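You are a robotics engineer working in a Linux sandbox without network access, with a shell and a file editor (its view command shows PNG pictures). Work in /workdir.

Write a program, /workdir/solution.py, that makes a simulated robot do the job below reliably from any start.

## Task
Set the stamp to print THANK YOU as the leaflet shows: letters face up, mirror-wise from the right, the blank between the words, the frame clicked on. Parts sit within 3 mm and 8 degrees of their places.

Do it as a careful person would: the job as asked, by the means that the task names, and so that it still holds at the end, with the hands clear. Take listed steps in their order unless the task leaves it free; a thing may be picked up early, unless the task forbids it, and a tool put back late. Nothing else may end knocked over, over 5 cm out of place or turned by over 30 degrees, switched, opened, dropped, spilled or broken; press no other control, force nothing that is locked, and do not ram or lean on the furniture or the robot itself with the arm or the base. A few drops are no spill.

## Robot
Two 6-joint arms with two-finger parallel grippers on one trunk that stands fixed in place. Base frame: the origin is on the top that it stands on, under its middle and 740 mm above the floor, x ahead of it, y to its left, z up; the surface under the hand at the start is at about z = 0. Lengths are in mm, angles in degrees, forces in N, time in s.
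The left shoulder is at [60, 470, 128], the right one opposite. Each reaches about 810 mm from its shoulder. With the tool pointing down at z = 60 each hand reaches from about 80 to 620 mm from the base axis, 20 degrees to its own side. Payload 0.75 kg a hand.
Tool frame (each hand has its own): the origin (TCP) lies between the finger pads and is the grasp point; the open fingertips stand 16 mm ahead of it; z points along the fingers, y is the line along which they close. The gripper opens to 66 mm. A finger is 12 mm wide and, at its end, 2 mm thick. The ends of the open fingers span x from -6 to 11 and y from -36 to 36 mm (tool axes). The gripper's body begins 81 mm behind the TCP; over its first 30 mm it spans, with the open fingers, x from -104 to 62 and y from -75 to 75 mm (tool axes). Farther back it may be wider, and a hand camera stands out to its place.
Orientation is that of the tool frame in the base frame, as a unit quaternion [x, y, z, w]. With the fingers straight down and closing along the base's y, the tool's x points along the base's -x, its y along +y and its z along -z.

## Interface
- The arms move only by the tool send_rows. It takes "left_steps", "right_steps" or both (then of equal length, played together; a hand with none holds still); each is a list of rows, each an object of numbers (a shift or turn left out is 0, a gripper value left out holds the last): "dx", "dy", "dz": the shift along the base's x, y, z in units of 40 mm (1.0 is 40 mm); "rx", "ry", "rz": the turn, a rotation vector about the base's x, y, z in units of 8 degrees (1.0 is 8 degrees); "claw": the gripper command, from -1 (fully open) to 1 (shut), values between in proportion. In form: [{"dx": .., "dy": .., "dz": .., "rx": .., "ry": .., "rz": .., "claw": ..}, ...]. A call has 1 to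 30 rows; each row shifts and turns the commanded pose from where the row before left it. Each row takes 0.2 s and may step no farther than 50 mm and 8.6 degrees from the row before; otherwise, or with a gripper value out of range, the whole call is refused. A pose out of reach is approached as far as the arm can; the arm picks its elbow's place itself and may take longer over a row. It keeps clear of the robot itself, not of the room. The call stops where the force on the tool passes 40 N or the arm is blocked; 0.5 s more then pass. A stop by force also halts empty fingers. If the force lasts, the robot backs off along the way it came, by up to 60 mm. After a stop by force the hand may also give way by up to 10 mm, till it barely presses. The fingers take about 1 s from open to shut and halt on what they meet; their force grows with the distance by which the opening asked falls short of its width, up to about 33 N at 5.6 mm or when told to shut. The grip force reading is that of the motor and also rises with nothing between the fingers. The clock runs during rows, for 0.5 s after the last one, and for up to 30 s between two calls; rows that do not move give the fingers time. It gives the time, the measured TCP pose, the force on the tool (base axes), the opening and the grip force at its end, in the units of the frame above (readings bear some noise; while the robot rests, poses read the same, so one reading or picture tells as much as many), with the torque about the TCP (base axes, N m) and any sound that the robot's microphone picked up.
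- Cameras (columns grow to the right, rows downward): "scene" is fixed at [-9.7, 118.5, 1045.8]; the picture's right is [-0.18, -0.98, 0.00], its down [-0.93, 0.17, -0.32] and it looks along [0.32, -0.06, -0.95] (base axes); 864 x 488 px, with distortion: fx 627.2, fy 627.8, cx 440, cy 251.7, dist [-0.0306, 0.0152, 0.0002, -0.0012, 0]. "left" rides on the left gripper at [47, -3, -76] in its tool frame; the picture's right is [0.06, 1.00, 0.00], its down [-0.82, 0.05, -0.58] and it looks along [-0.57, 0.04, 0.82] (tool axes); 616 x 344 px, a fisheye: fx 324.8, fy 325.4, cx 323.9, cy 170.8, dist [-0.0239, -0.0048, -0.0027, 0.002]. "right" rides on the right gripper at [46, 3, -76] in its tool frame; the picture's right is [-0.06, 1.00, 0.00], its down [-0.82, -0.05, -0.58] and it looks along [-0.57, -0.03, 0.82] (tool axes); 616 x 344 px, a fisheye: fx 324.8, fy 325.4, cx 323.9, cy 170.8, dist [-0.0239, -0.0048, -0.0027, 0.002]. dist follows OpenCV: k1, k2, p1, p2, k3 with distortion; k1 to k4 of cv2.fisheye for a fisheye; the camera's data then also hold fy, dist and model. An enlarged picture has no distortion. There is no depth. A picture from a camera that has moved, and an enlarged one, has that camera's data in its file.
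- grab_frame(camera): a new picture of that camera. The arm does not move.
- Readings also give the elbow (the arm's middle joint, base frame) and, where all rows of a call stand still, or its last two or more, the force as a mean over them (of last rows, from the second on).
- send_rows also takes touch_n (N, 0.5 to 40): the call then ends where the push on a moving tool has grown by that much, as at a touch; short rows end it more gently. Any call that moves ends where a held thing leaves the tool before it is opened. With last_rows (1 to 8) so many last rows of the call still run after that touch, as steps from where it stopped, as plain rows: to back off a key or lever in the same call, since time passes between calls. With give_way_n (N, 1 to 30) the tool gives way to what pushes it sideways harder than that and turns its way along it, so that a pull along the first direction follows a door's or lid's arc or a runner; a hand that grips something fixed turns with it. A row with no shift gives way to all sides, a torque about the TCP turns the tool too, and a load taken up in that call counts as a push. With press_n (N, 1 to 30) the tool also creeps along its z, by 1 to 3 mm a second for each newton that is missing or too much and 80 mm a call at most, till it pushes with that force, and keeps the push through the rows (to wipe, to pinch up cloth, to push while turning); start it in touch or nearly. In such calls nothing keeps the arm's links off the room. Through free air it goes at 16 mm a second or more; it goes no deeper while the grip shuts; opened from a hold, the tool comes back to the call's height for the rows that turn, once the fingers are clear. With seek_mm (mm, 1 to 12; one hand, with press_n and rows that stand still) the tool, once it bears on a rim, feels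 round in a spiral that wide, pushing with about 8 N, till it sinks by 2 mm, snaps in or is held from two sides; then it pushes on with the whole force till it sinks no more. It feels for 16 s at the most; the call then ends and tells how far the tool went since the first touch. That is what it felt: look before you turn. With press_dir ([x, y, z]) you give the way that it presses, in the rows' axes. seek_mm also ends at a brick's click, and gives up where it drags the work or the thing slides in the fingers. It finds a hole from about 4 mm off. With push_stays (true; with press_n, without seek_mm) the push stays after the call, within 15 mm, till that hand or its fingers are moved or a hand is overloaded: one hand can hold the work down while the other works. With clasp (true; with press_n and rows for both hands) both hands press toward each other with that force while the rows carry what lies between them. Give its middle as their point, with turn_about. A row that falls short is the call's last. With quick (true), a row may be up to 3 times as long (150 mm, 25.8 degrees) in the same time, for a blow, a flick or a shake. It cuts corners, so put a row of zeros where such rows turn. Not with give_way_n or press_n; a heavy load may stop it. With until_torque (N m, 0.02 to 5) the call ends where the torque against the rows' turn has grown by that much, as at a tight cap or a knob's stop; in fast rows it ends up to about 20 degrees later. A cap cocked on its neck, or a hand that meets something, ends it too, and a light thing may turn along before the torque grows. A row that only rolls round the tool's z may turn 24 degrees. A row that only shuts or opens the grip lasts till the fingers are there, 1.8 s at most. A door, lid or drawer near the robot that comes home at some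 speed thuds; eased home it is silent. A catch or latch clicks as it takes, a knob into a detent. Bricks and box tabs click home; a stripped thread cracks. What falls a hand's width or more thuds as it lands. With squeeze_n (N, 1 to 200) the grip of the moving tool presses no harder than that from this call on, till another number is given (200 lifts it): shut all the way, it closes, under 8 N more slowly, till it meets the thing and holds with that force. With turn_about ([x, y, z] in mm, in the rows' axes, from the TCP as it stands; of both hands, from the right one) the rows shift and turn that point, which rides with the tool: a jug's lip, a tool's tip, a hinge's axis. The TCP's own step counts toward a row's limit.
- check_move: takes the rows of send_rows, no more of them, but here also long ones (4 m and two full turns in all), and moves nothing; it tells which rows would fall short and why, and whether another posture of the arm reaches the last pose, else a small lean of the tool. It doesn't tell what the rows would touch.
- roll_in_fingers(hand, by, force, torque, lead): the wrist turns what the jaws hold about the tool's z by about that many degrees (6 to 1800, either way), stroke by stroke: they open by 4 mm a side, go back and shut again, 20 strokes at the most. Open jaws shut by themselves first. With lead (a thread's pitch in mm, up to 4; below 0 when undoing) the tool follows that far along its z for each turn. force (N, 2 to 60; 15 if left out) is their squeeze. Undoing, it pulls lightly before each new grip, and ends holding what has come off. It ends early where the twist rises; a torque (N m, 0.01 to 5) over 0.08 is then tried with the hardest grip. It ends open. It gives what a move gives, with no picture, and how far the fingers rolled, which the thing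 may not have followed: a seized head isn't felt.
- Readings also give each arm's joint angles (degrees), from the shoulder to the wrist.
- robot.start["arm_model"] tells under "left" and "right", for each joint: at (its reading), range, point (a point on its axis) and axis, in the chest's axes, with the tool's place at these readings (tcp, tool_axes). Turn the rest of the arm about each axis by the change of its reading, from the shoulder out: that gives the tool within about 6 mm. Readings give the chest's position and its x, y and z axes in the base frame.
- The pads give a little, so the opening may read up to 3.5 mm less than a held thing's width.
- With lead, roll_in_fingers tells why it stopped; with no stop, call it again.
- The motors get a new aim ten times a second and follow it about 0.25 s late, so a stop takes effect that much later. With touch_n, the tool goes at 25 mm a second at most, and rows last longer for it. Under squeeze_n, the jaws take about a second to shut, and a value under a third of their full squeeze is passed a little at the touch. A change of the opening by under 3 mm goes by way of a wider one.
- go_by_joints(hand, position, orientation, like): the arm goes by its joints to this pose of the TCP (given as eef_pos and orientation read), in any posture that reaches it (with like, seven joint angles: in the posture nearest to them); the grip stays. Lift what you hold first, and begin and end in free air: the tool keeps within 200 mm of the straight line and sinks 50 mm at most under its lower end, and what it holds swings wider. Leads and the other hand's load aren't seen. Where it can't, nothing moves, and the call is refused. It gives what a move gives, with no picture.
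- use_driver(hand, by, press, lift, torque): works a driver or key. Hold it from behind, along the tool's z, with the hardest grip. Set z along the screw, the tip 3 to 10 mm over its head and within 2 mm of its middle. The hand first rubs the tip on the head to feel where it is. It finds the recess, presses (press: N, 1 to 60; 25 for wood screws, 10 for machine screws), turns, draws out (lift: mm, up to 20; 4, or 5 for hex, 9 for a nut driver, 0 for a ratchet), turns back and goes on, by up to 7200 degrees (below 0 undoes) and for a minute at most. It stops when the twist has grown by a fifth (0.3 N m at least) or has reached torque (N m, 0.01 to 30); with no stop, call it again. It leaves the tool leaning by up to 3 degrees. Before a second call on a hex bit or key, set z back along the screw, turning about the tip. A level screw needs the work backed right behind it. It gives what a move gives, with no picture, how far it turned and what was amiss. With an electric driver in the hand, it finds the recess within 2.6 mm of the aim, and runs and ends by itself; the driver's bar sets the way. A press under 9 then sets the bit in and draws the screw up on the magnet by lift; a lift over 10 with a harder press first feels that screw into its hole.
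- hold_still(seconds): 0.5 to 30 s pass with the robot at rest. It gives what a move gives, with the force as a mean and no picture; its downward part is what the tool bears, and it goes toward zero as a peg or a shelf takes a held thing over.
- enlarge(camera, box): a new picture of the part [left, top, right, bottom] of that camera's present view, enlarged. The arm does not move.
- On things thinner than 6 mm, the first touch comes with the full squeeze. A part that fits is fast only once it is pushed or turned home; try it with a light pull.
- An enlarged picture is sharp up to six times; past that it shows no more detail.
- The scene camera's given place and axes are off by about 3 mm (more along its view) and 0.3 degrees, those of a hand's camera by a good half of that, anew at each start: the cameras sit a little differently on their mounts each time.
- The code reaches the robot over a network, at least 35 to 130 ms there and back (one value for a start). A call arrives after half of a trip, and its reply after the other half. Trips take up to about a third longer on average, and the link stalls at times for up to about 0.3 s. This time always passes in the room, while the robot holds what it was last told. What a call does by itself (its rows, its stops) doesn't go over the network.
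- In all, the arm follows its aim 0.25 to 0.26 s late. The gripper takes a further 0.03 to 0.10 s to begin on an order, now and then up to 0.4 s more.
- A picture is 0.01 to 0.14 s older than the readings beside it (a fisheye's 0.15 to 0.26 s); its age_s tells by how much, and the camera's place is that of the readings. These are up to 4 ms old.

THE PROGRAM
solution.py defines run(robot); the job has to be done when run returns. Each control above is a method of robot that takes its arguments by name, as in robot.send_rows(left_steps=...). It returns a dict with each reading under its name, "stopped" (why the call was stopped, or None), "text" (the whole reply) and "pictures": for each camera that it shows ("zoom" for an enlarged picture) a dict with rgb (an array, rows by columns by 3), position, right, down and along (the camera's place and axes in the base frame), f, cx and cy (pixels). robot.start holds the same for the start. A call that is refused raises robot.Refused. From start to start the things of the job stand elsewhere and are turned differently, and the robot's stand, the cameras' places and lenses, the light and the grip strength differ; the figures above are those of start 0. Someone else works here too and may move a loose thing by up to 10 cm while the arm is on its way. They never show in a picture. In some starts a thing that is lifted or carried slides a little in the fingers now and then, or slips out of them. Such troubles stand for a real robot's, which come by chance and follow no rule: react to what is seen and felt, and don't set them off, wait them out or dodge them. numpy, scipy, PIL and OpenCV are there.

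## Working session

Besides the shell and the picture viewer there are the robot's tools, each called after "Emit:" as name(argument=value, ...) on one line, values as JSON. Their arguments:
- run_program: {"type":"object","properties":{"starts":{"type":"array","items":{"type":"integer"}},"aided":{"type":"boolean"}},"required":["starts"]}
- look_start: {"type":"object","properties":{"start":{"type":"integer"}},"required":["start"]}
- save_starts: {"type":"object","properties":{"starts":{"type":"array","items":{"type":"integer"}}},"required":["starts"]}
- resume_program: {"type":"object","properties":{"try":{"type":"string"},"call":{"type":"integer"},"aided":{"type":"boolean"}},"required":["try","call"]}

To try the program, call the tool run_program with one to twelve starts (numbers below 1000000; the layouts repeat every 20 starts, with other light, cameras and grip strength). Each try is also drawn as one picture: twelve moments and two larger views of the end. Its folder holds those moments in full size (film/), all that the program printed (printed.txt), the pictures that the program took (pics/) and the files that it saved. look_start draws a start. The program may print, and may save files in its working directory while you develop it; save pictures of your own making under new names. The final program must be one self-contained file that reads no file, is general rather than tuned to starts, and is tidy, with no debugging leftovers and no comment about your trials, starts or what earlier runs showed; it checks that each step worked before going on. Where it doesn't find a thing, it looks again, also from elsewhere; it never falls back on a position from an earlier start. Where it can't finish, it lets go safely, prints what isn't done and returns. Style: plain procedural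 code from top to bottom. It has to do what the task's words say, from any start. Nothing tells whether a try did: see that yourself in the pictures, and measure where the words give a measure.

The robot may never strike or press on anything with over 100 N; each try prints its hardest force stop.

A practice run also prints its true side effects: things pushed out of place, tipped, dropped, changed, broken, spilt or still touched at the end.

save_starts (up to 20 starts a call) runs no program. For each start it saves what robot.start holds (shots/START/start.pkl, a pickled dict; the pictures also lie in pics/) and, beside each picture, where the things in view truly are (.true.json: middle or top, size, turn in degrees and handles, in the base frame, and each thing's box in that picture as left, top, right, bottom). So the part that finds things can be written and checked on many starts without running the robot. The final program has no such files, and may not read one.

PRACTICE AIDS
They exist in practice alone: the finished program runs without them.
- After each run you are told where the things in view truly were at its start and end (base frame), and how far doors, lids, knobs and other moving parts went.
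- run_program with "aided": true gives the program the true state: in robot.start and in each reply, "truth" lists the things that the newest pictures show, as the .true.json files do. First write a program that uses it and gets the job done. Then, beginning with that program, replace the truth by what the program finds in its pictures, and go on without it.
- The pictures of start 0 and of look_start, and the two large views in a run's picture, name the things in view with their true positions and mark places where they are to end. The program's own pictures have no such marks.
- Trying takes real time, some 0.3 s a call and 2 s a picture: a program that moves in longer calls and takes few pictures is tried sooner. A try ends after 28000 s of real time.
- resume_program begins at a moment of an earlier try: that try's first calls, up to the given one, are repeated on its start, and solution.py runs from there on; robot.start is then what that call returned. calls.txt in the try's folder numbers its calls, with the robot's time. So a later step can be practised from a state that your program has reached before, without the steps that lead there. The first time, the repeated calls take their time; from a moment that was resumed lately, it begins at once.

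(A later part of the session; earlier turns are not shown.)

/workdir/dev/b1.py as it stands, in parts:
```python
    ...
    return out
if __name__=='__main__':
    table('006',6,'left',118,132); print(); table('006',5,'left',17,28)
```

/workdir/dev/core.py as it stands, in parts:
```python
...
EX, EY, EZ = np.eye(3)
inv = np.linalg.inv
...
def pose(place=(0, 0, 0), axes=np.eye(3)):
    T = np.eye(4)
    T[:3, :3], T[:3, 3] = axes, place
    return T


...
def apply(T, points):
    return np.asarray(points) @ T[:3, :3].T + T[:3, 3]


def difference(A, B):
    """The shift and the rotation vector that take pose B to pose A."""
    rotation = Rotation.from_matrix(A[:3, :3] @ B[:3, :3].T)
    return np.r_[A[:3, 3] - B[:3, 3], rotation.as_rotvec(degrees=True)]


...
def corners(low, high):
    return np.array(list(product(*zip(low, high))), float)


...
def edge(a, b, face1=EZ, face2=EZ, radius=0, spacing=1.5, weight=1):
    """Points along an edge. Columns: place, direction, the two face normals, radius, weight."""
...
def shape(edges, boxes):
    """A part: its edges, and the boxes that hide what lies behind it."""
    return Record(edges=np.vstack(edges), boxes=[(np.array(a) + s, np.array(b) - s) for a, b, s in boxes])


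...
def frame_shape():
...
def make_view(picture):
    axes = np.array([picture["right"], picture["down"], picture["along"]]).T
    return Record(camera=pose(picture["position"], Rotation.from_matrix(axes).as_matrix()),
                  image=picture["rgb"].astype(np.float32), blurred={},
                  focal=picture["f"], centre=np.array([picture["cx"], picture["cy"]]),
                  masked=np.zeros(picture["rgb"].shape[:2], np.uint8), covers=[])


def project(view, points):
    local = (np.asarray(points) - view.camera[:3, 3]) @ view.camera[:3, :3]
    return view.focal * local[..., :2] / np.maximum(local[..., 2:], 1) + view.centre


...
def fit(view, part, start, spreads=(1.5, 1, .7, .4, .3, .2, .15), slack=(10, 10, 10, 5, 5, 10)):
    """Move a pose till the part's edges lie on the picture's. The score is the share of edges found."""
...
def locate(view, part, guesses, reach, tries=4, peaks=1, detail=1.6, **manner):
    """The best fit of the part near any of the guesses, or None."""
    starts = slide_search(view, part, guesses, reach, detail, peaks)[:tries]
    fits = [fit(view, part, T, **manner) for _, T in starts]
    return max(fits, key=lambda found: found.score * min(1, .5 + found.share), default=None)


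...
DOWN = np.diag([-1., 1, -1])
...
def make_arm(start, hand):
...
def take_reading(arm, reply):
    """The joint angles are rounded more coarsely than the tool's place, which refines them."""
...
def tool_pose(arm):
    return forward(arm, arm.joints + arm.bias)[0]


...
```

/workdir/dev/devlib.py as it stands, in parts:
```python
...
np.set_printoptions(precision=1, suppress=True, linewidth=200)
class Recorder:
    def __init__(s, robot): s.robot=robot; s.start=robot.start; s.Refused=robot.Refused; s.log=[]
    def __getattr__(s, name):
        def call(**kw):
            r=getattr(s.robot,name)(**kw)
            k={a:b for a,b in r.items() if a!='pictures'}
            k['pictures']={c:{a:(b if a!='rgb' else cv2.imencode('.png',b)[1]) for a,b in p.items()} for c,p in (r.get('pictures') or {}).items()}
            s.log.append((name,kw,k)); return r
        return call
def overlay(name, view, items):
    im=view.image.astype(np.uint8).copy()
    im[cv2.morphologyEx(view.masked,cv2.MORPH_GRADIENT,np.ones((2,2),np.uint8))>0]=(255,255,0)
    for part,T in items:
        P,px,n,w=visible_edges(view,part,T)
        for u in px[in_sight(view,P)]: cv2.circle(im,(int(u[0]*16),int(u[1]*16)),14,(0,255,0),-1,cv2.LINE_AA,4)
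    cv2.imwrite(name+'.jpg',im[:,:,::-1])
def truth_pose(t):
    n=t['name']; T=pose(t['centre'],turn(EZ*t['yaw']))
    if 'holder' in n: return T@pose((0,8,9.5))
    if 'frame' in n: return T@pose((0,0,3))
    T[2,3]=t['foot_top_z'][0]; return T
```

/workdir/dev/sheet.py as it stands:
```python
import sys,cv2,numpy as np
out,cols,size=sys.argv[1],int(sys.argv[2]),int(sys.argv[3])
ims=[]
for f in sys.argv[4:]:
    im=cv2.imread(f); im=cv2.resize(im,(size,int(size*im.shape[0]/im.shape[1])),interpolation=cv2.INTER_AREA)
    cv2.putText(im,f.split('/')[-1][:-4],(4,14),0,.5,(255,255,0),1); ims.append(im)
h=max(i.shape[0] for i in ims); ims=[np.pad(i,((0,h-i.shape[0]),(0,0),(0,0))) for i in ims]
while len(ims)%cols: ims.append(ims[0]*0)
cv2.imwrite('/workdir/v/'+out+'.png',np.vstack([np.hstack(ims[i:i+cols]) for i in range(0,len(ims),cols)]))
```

View /workdir/v/f90.png

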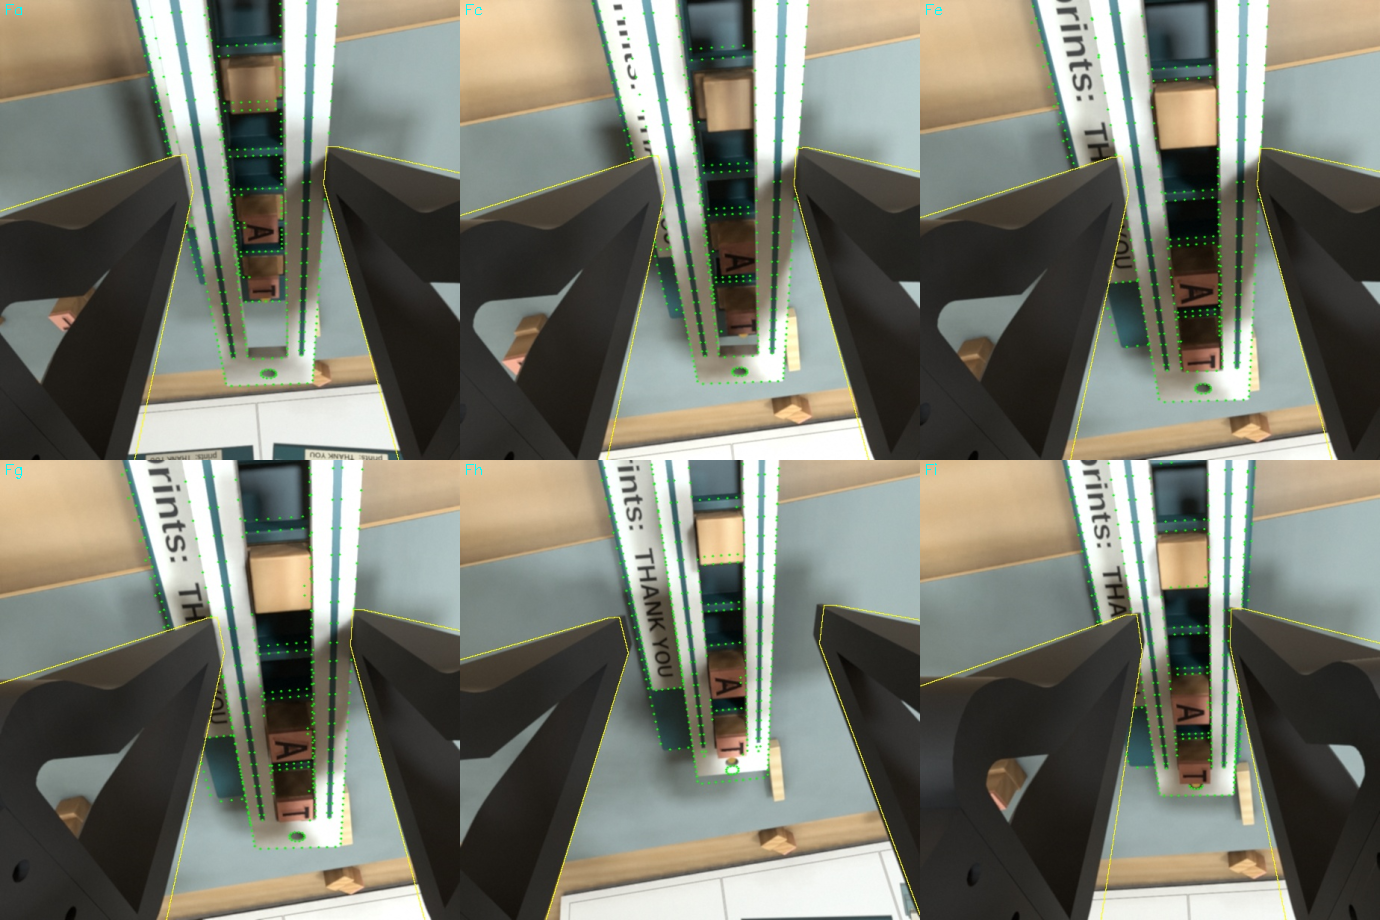

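```bash
cd /workdir; cat > dev/c3.py <<'E'
import sys; sys.path.insert(0,'dev')
from core import *
import pickle
np.set_printoptions(precision=1, suppress=True, linewidth=200)
def pic(p): 
    p=dict(p); p['rgb']=cv2.imdecode(p['rgb'],1); return p
for s in (0,6):
    log,trace=pickle.load(open(f'runs/009_start{s}/log.pkl','rb'))
    st=pickle.load(open(f'shots/{s}/start.pkl','rb'))
    arm=make_arm(st,'right')
    idx=[i for i,(n,kw,r) in enumerate(log) if n=='enlarge' and kw['camera']=='right']
    for i in idx[-11:]:
        v=make_view(pic(log[i][2]['pictures']['zoom'])); tool=v.camera@inv(arm.mount)
        G=pose((0,0,-5.5),DOWN)@pose((-2.5,0,-16))
        take_reading(arm,log[i-1][2])
        for side in (1, -1):
            inner = arm.opening / 2 + 1
            finger = np.vstack([corners((-2.5, inner, 16), (9.5, inner + 3, 16)),corners((-19, inner + 2, -60), (28, inner + 30, -60))]) * [1, side, 1]
            cv2.fillConvexPoly(v.masked, cv2.convexHull(project(v, apply(tool, finger)).astype(np.int32)), 1)
        f=locate(v,frame_shape(),[tool@pose((0,0,z))@inv(G) for z in (-8,-4,0,4)],4)
        print(s,i,round(f.score,2),difference(inv(tool)@f.pose,inv(G)),'tcp',log[i-1][2]['right_eef_pos'],arm.opening,arm.force, log[i][1]['box'])
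        if i in idx[-4:]: cv2.imwrite(f'v/fr_{s}_{i}.png',v.image[:,:,::-1])
E
python dev/c3.py; ls v/fr_*
```

```text
0 70 0.25 [ 4.5 -4.   3.2  1.4  0.5  0.5] tcp [384.8, -26.4, 91.7] 59.8 [0.7 2.1 1.6] [137, 0, 481, 344]
0 72 0.74 [-6.9 -0.6 12.3  0.2 -0.2 -0.2] tcp [388.1, -27.0, 41.7] 59.8 [0.8 1.5 2.5] [130, 0, 474, 344]
0 76 0.76 [-0.5 -0.5 -0.8  0.2 -0.2  0.1] tcp [244.5, -105.2, 83.7] 38.8 [0.2 0.7 1.4] [136, 0, 480, 344]
0 78 0.78 [-0.3 -0.4 -0.8  0.7 -0.3  0.1] tcp [246.7, -108.4, 71.1] 38.8 [-1.1  0.9  1.8] [128, 0, 472, 344]
0 80 0.77 [-0.2 -0.4 -0.8  0.2 -0.3  0.1] tcp [245.3, -108.4, 66.8] 38.8 [ 0.4  0.7 -0.2] [129, 0, 473, 344]
0 82 0.78 [-0.1 -0.4 -0.9  0.1 -3.1  0.1] tcp [244.4, -107.0, 59.7] 38.8 [-0.3  0.5  3.9] [123, 0, 467, 344]
0 84 0.74 [13.2 -0.3  0.1  2.  -5.1  0.2] tcp [244.7, -105.7, 52.4] 38.8 [-0.5  1.4  6.2] [127, 0, 471, 344]
0 86 0.8 [-0.1 -0.4 -1.1  0.1 -2.8  0.1] tcp [245.8, -105.7, 51.8] 38.8 [ 0.1 -1.3 16.7] [119, 0, 463, 344]
0 88 0.81 [ 0.1 -0.5 -1.1 -0.2 -2.7  0.1] tcp [246.0, -105.5, 51.9] 38.8 [-3.5 -7.5 34.7] [118, 0, 462, 344]
0 92 0.27 [  2.4  -2.6 -10.7  -4.   -0.5   0.3] tcp [247.8, -108.7, 87.2] 57.8 [-1.  -0.3 -3. ] [133, 0, 477, 344]
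0 98 0.44 [ 7.  -1.6  5.4 -1.  -0.7  0.3] tcp [245.1, -102.2, 75.7] 25.8 [-0.6  0.2 -3.7] [131, 0, 475, 344]
6 63 0.23 [ 4.1  5.1  7.5  1.4  0.8 -1. ] tcp [386.3, -28.4, 102.5] 59.8 [0.5 2.  2.9] [142, 0, 486, 344]
6 65 0.77 [-4.6 -1.7 12.2 -0.6  0.   0. ] tcp [385.6, -28.7, 46.7] 59.8 [0.4 1.1 2.1] [127, 0, 471, 344]
6 69 0.83 [-0.6  1.1 -3.5  0.1 -0.4 -0.2] tcp [291.3, -32.9, 82.7] 38.7 [2.4 3.1 1.6] [128, 0, 472, 344]
6 71 0.86 [-0.7  1.1 -3.5  0.1 -0.3 -0.2] tcp [290.3, -32.6, 79.7] 38.7 [-0.2  0.2  1.4] [135, 0, 479, 344]
6 73 0.86 [-0.4  1.1 -3.6  0.1 -0.4 -0.2] tcp [290.6, -31.6, 70.4] 38.7 [0.6 1.4 2.2] [135, 0, 479, 344]
6 75 0.86 [-0.4  1.1 -3.6  0.1 -0.9 -0.2] tcp [293.3, -30.6, 65.3] 38.7 [0.  0.4 9.3] [138, 0, 482, 344]
6 77 0.86 [-0.1  1.1 -3.6  0.1 -1.  -0.2] tcp [293.4, -31.1, 54.5] 38.7 [0.4 0.6 8. ] [130, 0, 474, 344]
6 79 0.85 [-0.5  1.1 -3.6  0.2 -0.9 -0.1] tcp [293.6, -30.6, 54.4] 38.7 [ 0.9 -0.9 16.1] [130, 0, 474, 344]
6 81 0.85 [-0.3  1.1 -3.6 -0.  -0.8 -0.2] tcp [293.9, -30.4, 54.5] 38.9 [-2.3 -5.8 24.9] [128, 0, 472, 344]
6 85 0.39 [12.8  0.3  4.  -4.6  0.3 -0.4] tcp [293.4, -31.5, 85.3] 57.9 [-0.7 -1.1 -4.1] [143, 0, 487, 344]
6 91 0.44 [ 4.3 -0.6 -0.6 -3.2 -1.2  0. ] tcp [292.0, -34.3, 73.2] 25.7 [-1.8 -1.1 -3.3] [121, 0, 465, 344]
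v/fr_0_86.png
v/fr_0_88.png
v/fr_0_92.png
v/fr_0_98.png
v/fr_6_79.png
v/fr_6_81.png
v/fr_6_85.png
v/fr_6_91.png[ WARN:0@1.416] global loadsave.cpp:1063 imwrite_ Unsupported depth image for selected encoder is fallbacked to CV_8U.
```

```bash
cd /workdir; cat > dev/c4.py <<'E'
import sys; sys.path.insert(0,'dev')
from core import *
import pickle
def pic(p): 
    p=dict(p); p['rgb']=cv2.imdecode(p['rgb'],1); return p
outs=[]
for s in (0,6,1):
    log,trace=pickle.load(open(f'runs/009_start{s}/log.pkl','rb'))
    idx=[i for i,(n,kw,r) in enumerate(log) if n=='enlarge' and kw['camera']!='scene']
    print(s,idx)
E
python dev/c4.py; python dev/sheet.py pin 3 460 runs/009_start0/T1.jpg runs/009_start0/U1.jpg runs/009_start6/U1.jpg v/fr_6_81.png v/fr_6_85.png v/fr_6_91.png
```

```text
0 [5, 11, 13, 15, 17, 21, 26, 28, 30, 32, 37, 42, 44, 46, 48, 54, 59, 61, 63, 65, 70, 72, 76, 78, 80, 82, 84, 86, 88, 92, 98]
6 [5, 10, 12, 14, 16, 20, 25, 27, 29, 34, 39, 41, 43, 45, 49, 54, 56, 58, 63, 65, 69, 71, 73, 75, 77, 79, 81, 85, 91]
1 [5, 10, 12, 14, 16, 20, 25, 27, 29, 31, 36, 41, 43, 45, 47, 51, 56, 58, 60, 62, 67, 69, 73, 75, 77, 79, 81, 83, 85, 89, 95]
```

View /workdir/v/pin.png

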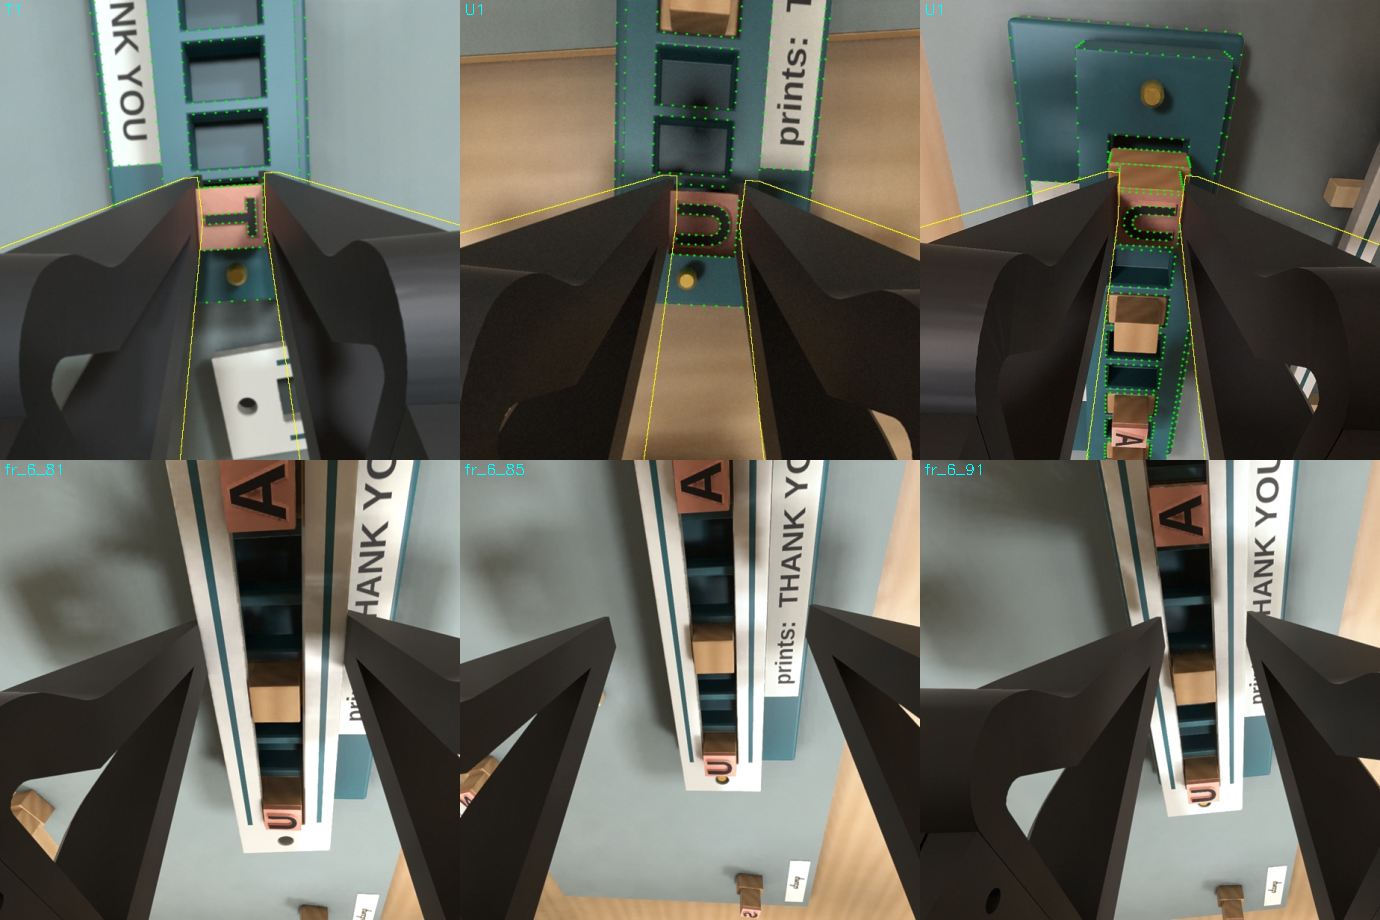

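```bash
cd /workdir; cat > dev/c5.py <<'E'
import pickle
for s in (0,6):
    log,trace=pickle.load(open(f'runs/009_start{s}/log.pkl','rb'))
    for i,(n,kw,r) in enumerate(log):
        if n=='send_rows' and i>(82 if s==0 else 75): print(s,i,kw.get('press_n'),r['right_eef_pos'],r['right_gripper_width'],r['right_wrist_force'],r['right_torque'])
    for i,(n,kw,r) in enumerate(log):
        if 'truth' in r and i>(84 if s==0 else 77):
            print(i,[(t['name'][-6:],t['centre'],t['yaw'],t['tilt']) for t in r['truth'] if 'frame' in t['name'] or 'holder' in t['name']])
E
python dev/c5.py
```

```text
0 83 None [244.7, -105.7, 52.4] 38.8 [-0.5, 1.4, 6.2] [-0.23, 0.25, 0.06]
0 85 None [245.8, -105.7, 51.8] 38.8 [0.1, -1.3, 16.7] [-0.48, 0.28, 0.08]
0 87 None [246.0, -105.5, 51.9] 38.8 [-3.5, -7.5, 34.7] [-1.0, 0.62, 0.06]
0 89 None [246.1, -105.2, 51.9] 38.8 [-3.9, -6.8, 33.7] [-0.93, 0.56, 0.0]
0 90 None [246.5, -105.4, 52.0] 57.8 [0.1, -1.0, -0.1] [0.07, 0.02, 0.04]
0 91 None [247.8, -108.7, 87.2] 57.8 [-1.0, -0.3, -3.0] [0.11, -0.08, -0.03]
0 93 None [246.6, -101.0, 59.3] 25.8 [-3.3, -6.0, -0.8] [0.1, 0.04, 0.02]
0 94 8 [247.5, -98.3, 56.5] 25.5 [-0.8, -2.1, 12.0] [-0.11, 0.18, 0.02]
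0 95 16 [247.7, -97.8, 56.4] 25.5 [-2.2, -4.6, 17.3] [-0.16, 0.19, -0.03]
0 96 25 [247.8, -97.4, 56.5] 25.5 [-3.3, -8.6, 27.2] [-0.42, 0.25, -0.03]
0 97 None [245.1, -102.2, 75.7] 25.8 [-0.6, 0.2, -3.7] [0.04, -0.07, 0.03]
0 99 None [277.9, -493.9, 249.2] 25.8 [-3.4, 1.1, -4.0] [0.05, -0.06, -0.05]
85 [('holder', [240.0, -110.0, 25.0], -6.0, 0), (' frame', [241.0, -102.0, 44.0], 174.0, 5)]
86 [('holder', [240.0, -110.0, 25.0], -6.0, 0), (' frame', [241.0, -102.0, 44.0], 174.0, 5)]
87 [('holder', [240.0, -109.0, 25.0], -6.0, 0), (' frame', [241.0, -101.0, 44.0], 174.0, 5)]
88 [('holder', [240.0, -109.0, 25.0], -6.0, 0), (' frame', [241.0, -101.0, 44.0], 174.0, 5)]
89 [('holder', [240.0, -109.0, 25.0], -6.0, 0), (' frame', [241.0, -101.0, 44.0], 174.0, 5)]
90 [('holder', [240.0, -109.0, 25.0], -6.0, 0), (' frame', [241.0, -101.0, 39.0], 174.0, 0)]
91 [('holder', [240.0, -109.0, 25.0], -6.0, 0), (' frame', [241.0, -101.0, 39.0], 174.0, 0)]
92 [('holder', [240.0, -109.0, 25.0], -6.0, 0), (' frame', [241.0, -101.0, 39.0], 174.0, 0)]
93 [('holder', [240.0, -109.0, 25.0], -6.0, 0), (' frame', [241.0, -101.0, 39.0], 174.0, 0)]
94 [('holder', [240.0, -108.0, 25.0], -6.0, 0), (' frame', [241.0, -100.0, 38.0], 174.0, 0)]
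95 [('holder', [240.0, -108.0, 25.0], -7.0, 0), (' frame', [241.0, -100.0, 38.0], 173.0, 0)]
96 [('holder', [241.0, -107.0, 25.0], -7.0, 0), (' frame', [241.0, -99.0, 38.0], 173.0, 0)]
97 [('holder', [241.0, -107.0, 25.0], -7.0, 0), (' frame', [242.0, -99.0, 38.0], 173.0, 0)]
98 [('holder', [241.0, -107.0, 25.0], -7.0, 0), (' frame', [242.0, -99.0, 38.0], 173.0, 0)]
99 [('holder', [241.0, -107.0, 25.0], -7.0, 0), (' frame', [242.0, -99.0, 38.0], 173.0, 0)]
100 [('holder', [241.0, -107.0, 25.0], -7.0, 0), (' frame', [242.0, -99.0, 38.0], 173.0, 0)]
101 [('holder', [241.0, -107.0, 25.0], -7.0, 0), (' frame', [242.0, -99.0, 38.0], 173.0, 0)]
102 [('holder', [241.0, -107.0, 25.0], -7.0, 0), (' frame', [242.0, -99.0, 38.0], 173.0, 0)]
103 [('holder', [241.0, -107.0, 25.0], -7.0, 0), (' frame', [242.0, -99.0, 38.0], 173.0, 0)]
104 [('holder', [241.0, -107.0, 25.0], -7.0, 0), (' frame', [242.0, -99.0, 38.0], 173.0, 0)]
6 76 None [293.4, -31.1, 54.5] 38.7 [0.4, 0.6, 8.0] [-0.06, 0.21, 0.1]
6 78 None [293.6, -30.6, 54.4] 38.7 [0.9, -0.9, 16.1] [-0.14, 0.44, 0.14]
6 80 None [293.9, -30.4, 54.5] 38.9 [-2.3, -5.8, 24.9] [-0.45, 0.61, 0.21]
6 82 None [294.0, -30.2, 54.5] 38.9 [-3.1, -6.9, 25.2] [-0.48, 0.64, 0.25]
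6 83 None [294.9, -30.2, 54.8] 57.9 [-0.1, -0.1, 0.3] [0.02, 0.07, 0.0]
6 84 None [293.4, -31.5, 85.3] 57.9 [-0.7, -1.1, -4.1] [0.07, -0.09, -0.07]
6 86 None [293.1, -29.9, 65.5] 25.7 [-4.3, -7.8, -0.5] [0.04, -0.08, -0.09]
6 87 8 [295.0, -26.5, 60.4] 25.5 [0.2, 1.6, 11.0] [-0.12, -0.14, -0.07]
6 88 16 [295.2, -26.3, 60.3] 25.3 [-0.3, 0.1, 18.2] [-0.35, -0.13, -0.1]
6 89 25 [295.5, -26.0, 60.2] 24.9 [-2.5, -4.2, 28.1] [-0.47, -0.25, -0.2]
6 90 None [292.0, -34.3, 73.2] 25.7 [-1.8, -1.1, -3.3] [0.07, -0.09, -0.09]
6 92 None [272.6, -491.1, 247.0] 25.7 [0.0, 0.9, -3.0] [-0.02, -0.09, -0.06]
78 [('holder', [282.0, -26.0, 25.0], -90.0, 0), (' frame', [290.0, -25.0, 43.0], -90.0, 4)]
79 [('holder', [282.0, -26.0, 25.0], -90.0, 0), (' frame', [290.0, -25.0, 43.0], -90.0, 4)]
80 [('holder', [283.0, -26.0, 25.0], -90.0, 0), (' frame', [290.0, -25.0, 43.0], -90.0, 4)]
81 [('holder', [283.0, -26.0, 25.0], -90.0, 0), (' frame', [290.0, -25.0, 43.0], -90.0, 4)]
82 [('holder', [283.0, -26.0, 25.0], -90.0, 0), (' frame', [290.0, -25.0, 43.0], -90.0, 4)]
83 [('holder', [283.0, -26.0, 25.0], -90.0, 0), (' frame', [291.0, -26.0, 39.0], -90.0, 0)]
84 [('holder', [283.0, -26.0, 25.0], -90.0, 0), (' frame', [291.0, -26.0, 39.0], -90.0, 0)]
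85 [('holder', [283.0, -26.0, 25.0], -90.0, 0), (' frame', [291.0, -26.0, 39.0], -90.0, 0)]
86 [('holder', [283.0, -26.0, 25.0], -90.0, 0), (' frame', [291.0, -26.0, 39.0], -90.0, 0)]
87 [('holder', [283.0, -26.0, 25.0], -90.0, 0), (' frame', [291.0, -26.0, 38.0], -90.0, 0)]
88 [('holder', [283.0, -25.0, 25.0], -90.0, 0), (' frame', [291.0, -25.0, 38.0], -90.0, 0)]
89 [('holder', [283.0, -25.0, 25.0], -90.0, 0), (' frame', [291.0, -25.0, 38.0], -90.0, 0)]
90 [('holder', [283.0, -25.0, 25.0], -90.0, 0), (' frame', [291.0, -25.0, 38.0], -90.0, 0)]
91 [('holder', [283.0, -25.0, 25.0], -90.0, 0), (' frame', [291.0, -25.0, 38.0], -90.0, 0)]
92 [('holder', [283.0, -25.0, 25.0], -90.0, 0), (' frame', [291.0, -25.0, 38.0], -90.0, 0)]
93 [('holder', [283.0, -25.0, 25.0], -90.0, 0), (' frame', [291.0, -25.0, 38.0], -90.0, 0)]
```

```bash
cd /workdir
cat > dev/c6.py <<'E'
import json,glob
for s in range(20):
    T={}
    for f in glob.glob(f'shots/{s}/pics/*.true.json'):
        d=json.load(open(f)); d=d if isinstance(d,list) else d.get('things',d)
        for t in d: T[t['name']]=t
    c=json.load(open(f'shots/{s}/pics/000_scene.json'))
    if s==0: print(list(T)); print(T['letter holder'])
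    g=lambda k:[(list(map(int,t['centre'])),list(map(int,t['size'])),int(t['yaw'])) for n,t in T.items() if k in n]
    print(s,[int(x) for x in c['position']],c['along'][2],g('board'),g('leaflet'),g('frame')[0][::2])
E
python dev/c6.py; python dev/sheet.py sc 4 350 $(for s in 2 4 5 8 9 10 12 13 15 16 17 19; do echo shots/$s/pics/000_scene.png; done)
```

```text
['letter holder', 'letter t block', 'letter h block', 'letter a block', 'letter n block', 'letter k block', 'blank spacer block', 'letter y block', 'letter o block', 'letter u block', 'retaining frame', 'letter s block', 'stamp project board', 'letter l block', 'letter e block', 'stamp leaflet']
{'name': 'letter holder', 'centre': [239.0, -110.0, 25.0], 'size': [216.0, 68.0, 32.0], 'yaw': -7.0, 'tilt': 0, 'foot_top_z': [9.0, 41.0], 'box': [-4, -143, 170, 97]}
0 [-9, 118, 1045] -0.9464 [([340, -25, 9], [620, 240, 17], -90)] [([618, -96, 133], [420, 193, 265], -89)] ([385, -25, 20], -90)
1 [88, 51, 1029] -0.9895 [([340, -25, 9], [620, 240, 17], -90)] [([601, 71, 133], [420, 193, 265], -92)] ([385, -25, 20], -90)
2 [-486, 710, 856] -0.5885 [([340, -25, 9], [620, 240, 17], -90)] [([609, -88, 133], [420, 193, 265], -88)] ([385, -25, 20], -90)
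3 [-266, 583, 360] -0.2572 [([344, -37, 9], [620, 240, 17], -90)] [([587, -19, 133], [420, 193, 265], -92)] ([389, -36, 20], -90)
4 [22, 38, 1037] -0.9768 [([340, -25, 9], [620, 240, 17], -90)] [([608, -91, 133], [420, 193, 265], -92)] ([385, -25, 20], -90)
5 [-13, -246, 1000] -0.9258 [([340, -25, 9], [620, 240, 17], -90)] [([609, -114, 133], [420, 193, 265], -94)] ([385, -25, 20], -90)
6 [-271, 714, 1067] -0.7269 [([340, -25, 9], [620, 240, 17], -90)] [([590, 82, 133], [420, 193, 265], -93)] ([385, -25, 20], -90)
7 [-36, 163, 1027] -0.9395 [([340, -25, 9], [620, 240, 17], -90)] [([589, -77, 133], [420, 193, 265], -88)] ([385, -25, 20], -90)
8 [66, -321, 1031] -0.9412 [([340, -25, 9], [620, 240, 17], -90)] [([623, 7, 133], [420, 193, 265], -90)] ([385, -25, 20], -90)
9 [-109, 380, 1353] -0.9099 [([340, -25, 9], [620, 240, 17], -90)] [([592, -60, 133], [420, 193, 265], -92)] ([385, -25, 20], -90)
10 [18, -14, 1033] -0.9802 [([340, -25, 9], [620, 240, 17], -90)] [([607, -5, 133], [420, 193, 265], -84)] ([385, -25, 20], -90)
11 [13, 114, 1013] -0.9645 [([341, -10, 9], [620, 240, 17], -90)] [([588, -73, 133], [420, 193, 265], -91)] ([386, -11, 20], -90)
12 [-201, -159, 1354] -0.9187 [([340, -25, 9], [620, 240, 17], -90)] [([593, -141, 133], [420, 193, 265], -90)] ([385, -25, 20], -90)
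13 [-73, 29, 1052] -0.9674 [([340, -25, 9], [620, 240, 17], -90)] [([605, 90, 133], [420, 193, 265], -97)] ([385, -25, 20], -90)
14 [84, 90, 1006] -0.9635 [([340, -25, 9], [620, 240, 17], -90)] [([599, -122, 133], [420, 193, 265], -89)] ([385, -25, 20], -90)
15 [-231, 3, 1296] -0.92 [([341, -16, 9], [620, 240, 17], -91)] [([606, 60, 133], [420, 193, 265], -83)] ([386, -17, 20], -91)
16 [35, 181, 977] -0.9387 [([340, -25, 9], [620, 240, 17], -90)] [([614, -31, 133], [420, 193, 265], -94)] ([385, -25, 20], -90)
17 [-88, 44, 1015] -0.9331 [([340, -35, 9], [620, 240, 17], -90)] [([623, -37, 133], [420, 193, 265], -88)] ([385, -34, 20], -90)
18 [-218, 388, 795] -0.7282 [([340, -25, 9], [620, 240, 17], -90)] [([615, -91, 133], [420, 193, 265], -87)] ([385, -25, 20], -90)
19 [-141, 59, 1007] -0.9354 [([340, -25, 9], [620, 240, 17], -90)] [([609, -29, 133], [420, 193, 265], -87)] ([385, -25, 20], -90)
```

View /workdir/v/sc.png

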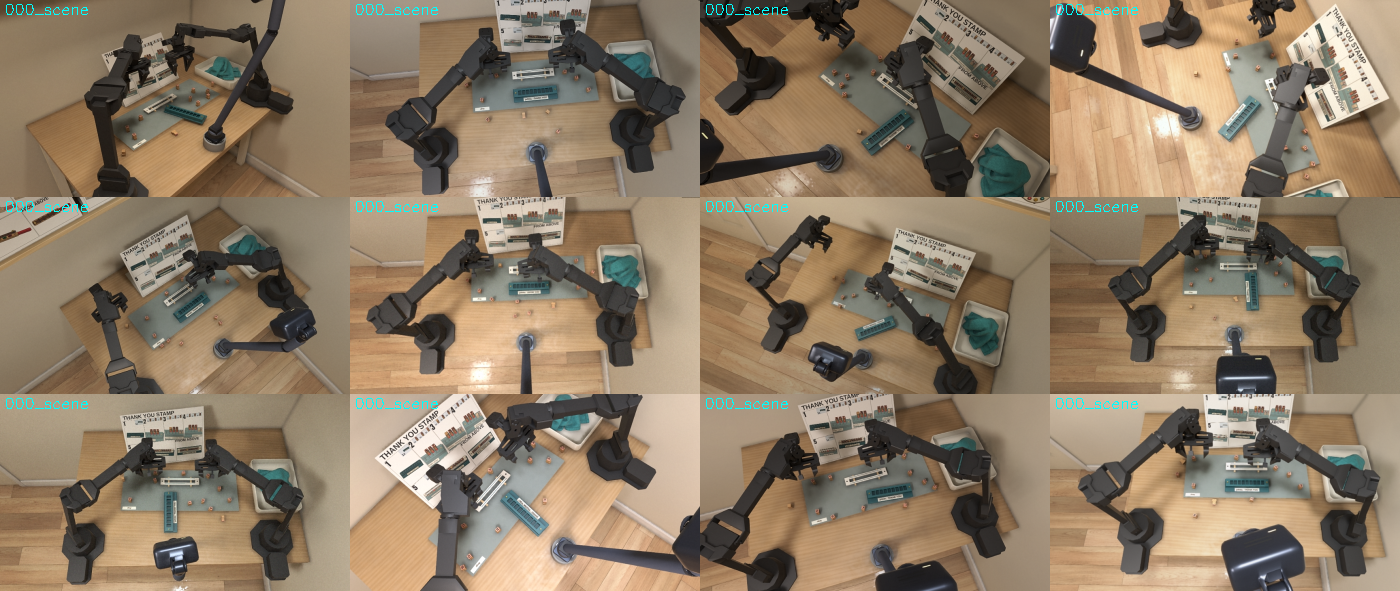

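```bash
cd /workdir; cat > dev/c7.py <<'E'
import pickle,cv2,numpy as np
log,trace=pickle.load(open('runs/009_start1/log.pkl','rb'))
for n,kw,r in log:
    if n=='enlarge' and kw['camera']=='scene':
        p=r['pictures']['zoom']; print(kw['box'],cv2.imdecode(p['rgb'],1).shape,p['f'],p['cx'],p['cy'],r['text'][:300])
t,am,log=pickle.load(open('runs/005_start3/log.pkl','rb'))
for e in log:
    if e[0]=='pic': print(e[1],e[2],e[3]['rgb'].shape,round(e[3]['f']),end=' | ')
print([k for k in t][:3] if isinstance(t,dict) else t[0])
E
python dev/c7.py; sed -n 1,40p dev/exp_base.py | head -5; grep -n "tile" runs/005_start3/solution.py | head
```

```text
[185, 76, 428, 322] (486, 864, 3) 1033.2 696.1 347.6 1.97 times; it has an f, cx and cy of its own
[169, 62, 413, 311] (486, 864, 3) 1019.4 722.9 370.7 1.94 times; it has an f, cx and cy of its own
scene full (488, 864, 3) 645 | scene tile (486, 864, 3) 2090 | scene tile (486, 864, 3) 2086 | scene tile (486, 864, 3) 2114 | scene tile (486, 864, 3) 2103 | scene tile (486, 864, 3) 2104 | scene tile (486, 864, 3) 2094 | left blank spacer block (616, 616, 3) 966 | left letter s block (616, 616, 3) 966 | left letter y block (616, 616, 3) 966 | left letter n block (616, 616, 3) 966 | right letter t block (616, 616, 3) 966 | right letter e block (616, 616, 3) 966 | right letter l block (616, 616, 3) 966 | right letter a block (616, 616, 3) 966 | right letter o block (616, 616, 3) 966 | right letter u block (616, 616, 3) 966 | right letter h block (616, 616, 3) 966 | ['letter holder', 'letter t block', 'letter h block']
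import numpy as np, pickle
from scipy.spatial.transform import Rotation as Rot
DOWN=np.diag([-1.,1,-1])
def rz(a): return Rot.from_euler('z',a,degrees=True).as_matrix()
def ry(a): return Rot.from_euler('y',a,degrees=True).as_matrix()
103:                pic(b,'scene',[x0,y0,x0+w,y0+hh],'tile')
104:    print('tiles',nx,ny,len(b.log),time.time()-t0)
```

```bash
cd /workdir; cat > dev/c8.py <<'E'
# finger model check on the start pictures (undistorted)
import sys; sys.path.insert(0,'dev')
from core import *
import pickle
exec(open('dev/devlib.py').read().split('class Recorder')[0]); exec('def overlay'+open('dev/devlib.py').read().split('def overlay')[1].split('def truth_pose')[0])
def undist(p,f=700,W=700,H=600,cx=350,cy=260):
    u,v=np.meshgrid(np.arange(W),np.arange(H)); x=(u-cx)/f; y=(v-cy)/f
    r=np.hypot(x,y)+1e-9; th=np.arctan(r); k=p['dist']; thd=th*(1+k[0]*th**2+k[1]*th**4+k[2]*th**6+k[3]*th**8)
    q=dict(p); q['rgb']=cv2.remap(p['rgb'],(p['f']*thd*x/r+p['cx']).astype('f4'),(p.get('fy',p['f'])*thd*y/r+p['cy']).astype('f4'),cv2.INTER_CUBIC); q.update(f=f,cx=cx,cy=cy); return q
def fingers(w,P):
    xb,xf,sb,sf,t,st=P; E=[]; L=40
    for s in (1,-1):
        y=w/2*s
        a=[(xb,y,16),(xf,y,16),(xf,y+s*t,16)]; b=[(xb-sb*L,y,16-L),(xf+sf*L,y,16-L),(xf+sf*L,y+s*(t+st*L),16-L)]
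        n=-s*EY
        E+=[edge(a[0],b[0],n,n),edge(a[1],b[1],n,n,weight=.3),edge(a[2],b[2],EX,EX),edge(a[0],a[1],n,n,spacing=.5),edge(a[1],a[2],EX,EX,spacing=.3)]
    return shape(E,[])
if __name__=='__main__':
  data=[]
  for s in range(20):
    st=pickle.load(open(f'shots/{s}/start.pkl','rb'))
    for h in('left','right'):
        arm=make_arm(st,h); v=make_view(undist(st['pictures'][h])); data.append((s,h,v,tool_pose(arm),arm.opening))
  print(st['pictures']['left'].keys())
  P=(-1.5,8.7,.21,.21,2,.18); D=[]
  for s,h,v,T,w in data:
    f=locate(v,fingers(w,P),[T],4,slack=(4,4,4,.1,.1,.1)); d=difference(inv(T)@f.pose,np.eye(4)); D.append(np.r_[d,f.score*10])
    if s<3: overlay(f'v/fing{s}{h}',v,[(fingers(w,P),f.pose)])
  D=np.array(D); print(D[:12]); print(D.mean(0),D.std(0))
E
python dev/c8.py && python dev/sheet.py fing 2 700 v/fing0left.jpg v/fing1right.jpg
```

```text
dict_keys(['position', 'right', 'down', 'along', 'f', 'cx', 'cy', 'fy', 'dist', 'model', 'age_s', 'rgb'])
[[-0.7  0.7  2.4 -0.  -0.   0.   4. ]
 [ 0.9 -0.4  3.4  0.  -0.  -0.   4.8]
 [ 2.   0.7  0.8 -0.  -0.   0.   5.6]
 [-1.7  0.4  1.5 -0.  -0.   0.   5.6]
 [-2.   0.7  2.4  0.  -0.  -0.   4.4]
 [-1.1 -0.8  0.2 -0.  -0.   0.   4.8]
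 [ 0.8  1.2 -0.1  0.  -0.   0.   5.4]
 [-1.3  0.4  1.3  0.   0.  -0.   5.1]
 [-0.7  1.3 -0.4  0.  -0.  -0.   5.1]
 [-0.3 -0.6  1.3 -0.  -0.  -0.   5. ]
 [-1.5  0.5  1.1  0.  -0.  -0.   5. ]
 [ 1.1 -0.7  2.1 -0.  -0.   0.   5.1]]
[ 0.1 -0.1  0.9 -0.  -0.   0.   5.1] [1.3 1.  1.8 0.  0.  0.  0.4]
```

View /workdir/v/fing.png

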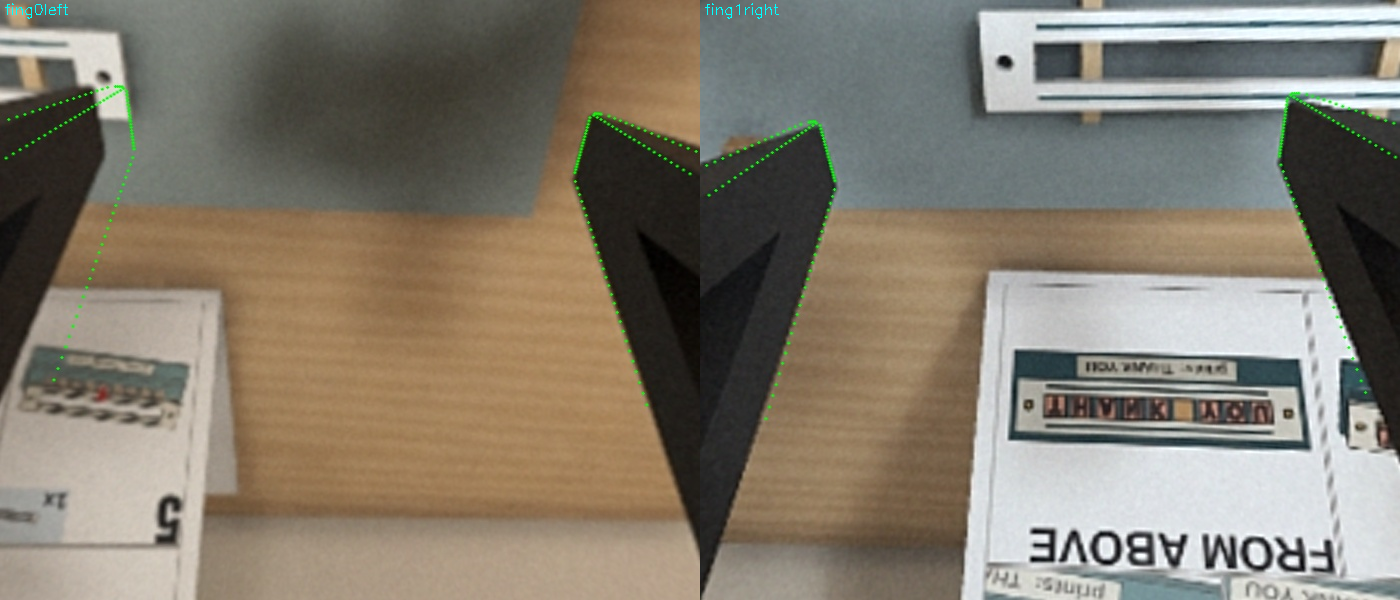

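```bash
cd /workdir; cat > dev/c9.py <<'E'
exec(open('dev/c8.py').read().split("if __name__")[0])
from scipy.optimize import minimize
def fingers(w,P,L=36):
    xb,xf,sb,sf,st,lean=P; E=[]; t=2
    for s in (1,-1):
        y=w/2*s
        a=[(xb,y,16),(xf,y,16),(xf,y+s*t,16)]; b=[(xb-sb*L,y+s*lean*L,16-L),0,(xf+sf*L,y+s*(t+st*L),16-L)]
        E+=[edge(a[0],b[0],spacing=1.5,face1=-EZ,face2=-EZ),edge(a[2],b[2],EX,EX),edge(a[0],a[1],-EZ,-EZ,spacing=.5)]
    return shape(E,[])
data=[]
for s in range(20):
    st=pickle.load(open(f'shots/{s}/start.pkl','rb'))
    for h in('left','right'):
        arm=make_arm(st,h); v=make_view(undist(st['pictures'][h],f=500,W=600,H=450,cx=300,cy=200)); data.append([s,h,v,tool_pose(arm),arm.opening])
P=np.array((-1.5,8.7,.21,.21,.18,0))
def full(P):
    D=[];S=[]
    for s,h,v,T,w in data:
        f=locate(v,fingers(w,P),[pose(k*v.camera[:3,2])@T for k in(-8,-4,0,4,8)],4,tries=3,slack=(4,4,4,.05,.05,.05)); d=difference(inv(T)@f.pose,np.eye(4)); D.append(np.r_[d[:3],f.score*10]); S.append(f.pose)
        if s<3: overlay(f'v/fing{s}{h}',v,[(fingers(w,P),f.pose)])
    D=np.array(D); print(P.round(3).tolist(),D.mean(0),D.std(0),D[:,3].min()); return S,D
S,D=full(P)
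def cost(x):
    Q=np.r_[P[0],x]
    return -np.mean([fit(d[2],fingers(d[4],Q),T,spreads=(.6,.3,.2),slack=(4,4,4,.05,.05,.05)).score for d,T in list(zip(data,S))[::2]])
x0=P[1:]; r=minimize(cost,x0,method='Nelder-Mead',options=dict(maxfev=150,initial_simplex=np.vstack([x0,x0+np.diag([.5,.02,.02,.03,.02])])))
P=np.r_[P[0],r.x]; S,D=full(P); print(D.T)
E
time python dev/c9.py && python dev/sheet.py fing 2 700 v/fing0left.jpg v/fing1right.jpg
```

```text
[-1.5, 8.7, 0.21, 0.21, 0.18, 0.0] [ 0.4 -0.1  0.8  5.9] [1.4 1.  1.9 0.3] 5.226632004297551
[-1.5, 8.35, 0.184, 0.253, 0.243, 0.008] [-0.3 -0.1  0.8  8.4] [1.4 1.  1.8 0.9] 6.219110909354391
[[ 1.6  0.4  1.5 -2.2 -2.5 -1.6  0.8 -2.  -1.  -0.7 -1.9  0.6 -1.1  1.1  1.4  1.5  0.1 -0.9 -1.2  2.7 -0.9 -0.8 -0.8 -3.2 -0.9 -1.6  1.9  0.3 -1.3 -2.  -0.5 -0.   1.   2.3 -1.2 -1.  -1.  -0.2  1.2
   0.7]
 [-1.7 -0.4  0.6  0.4  0.7 -0.7  1.2  0.6  1.2 -0.5  0.4 -0.6 -0.9  1.1  0.4  0.  -0.4  0.4  0.9  1.  -0.6  1.2 -0.6 -1.6 -0.9  1.   0.4  0.6  1.9 -1.6 -2.  -0.9 -0.8 -1.8 -0.5 -0.6  0.1  0.7 -2.
  -0.2]
 [-3.4  3.4  0.8  1.5  2.4  0.1 -0.2  0.8 -0.6  1.3  1.   2.1  3.   1.2 -2.2 -0.8 -1.   4.3  1.5 -0.6 -1.5  1.6  1.9  4.4  1.6  2.8 -1.6 -0.2  0.  -0.   3.2 -0.4 -3.2  0.6  1.6 -0.9  2.6  1.9  2.1
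  -0.7]
 [ 9.   9.1  8.6  8.8  8.8  8.7  6.4  7.   7.6  8.3  8.3  8.8  8.8  9.   8.6  6.2  8.9  9.2  9.4  9.   9.4  8.2  9.   8.1  9.4  7.6  7.5  8.2  9.3  6.7  8.9  8.4  9.5  7.1  9.   6.8  7.4  9.1  9.1
   8.9]]
real	0m20.509s
user	0m19.937s
sys	0m0.897s
```

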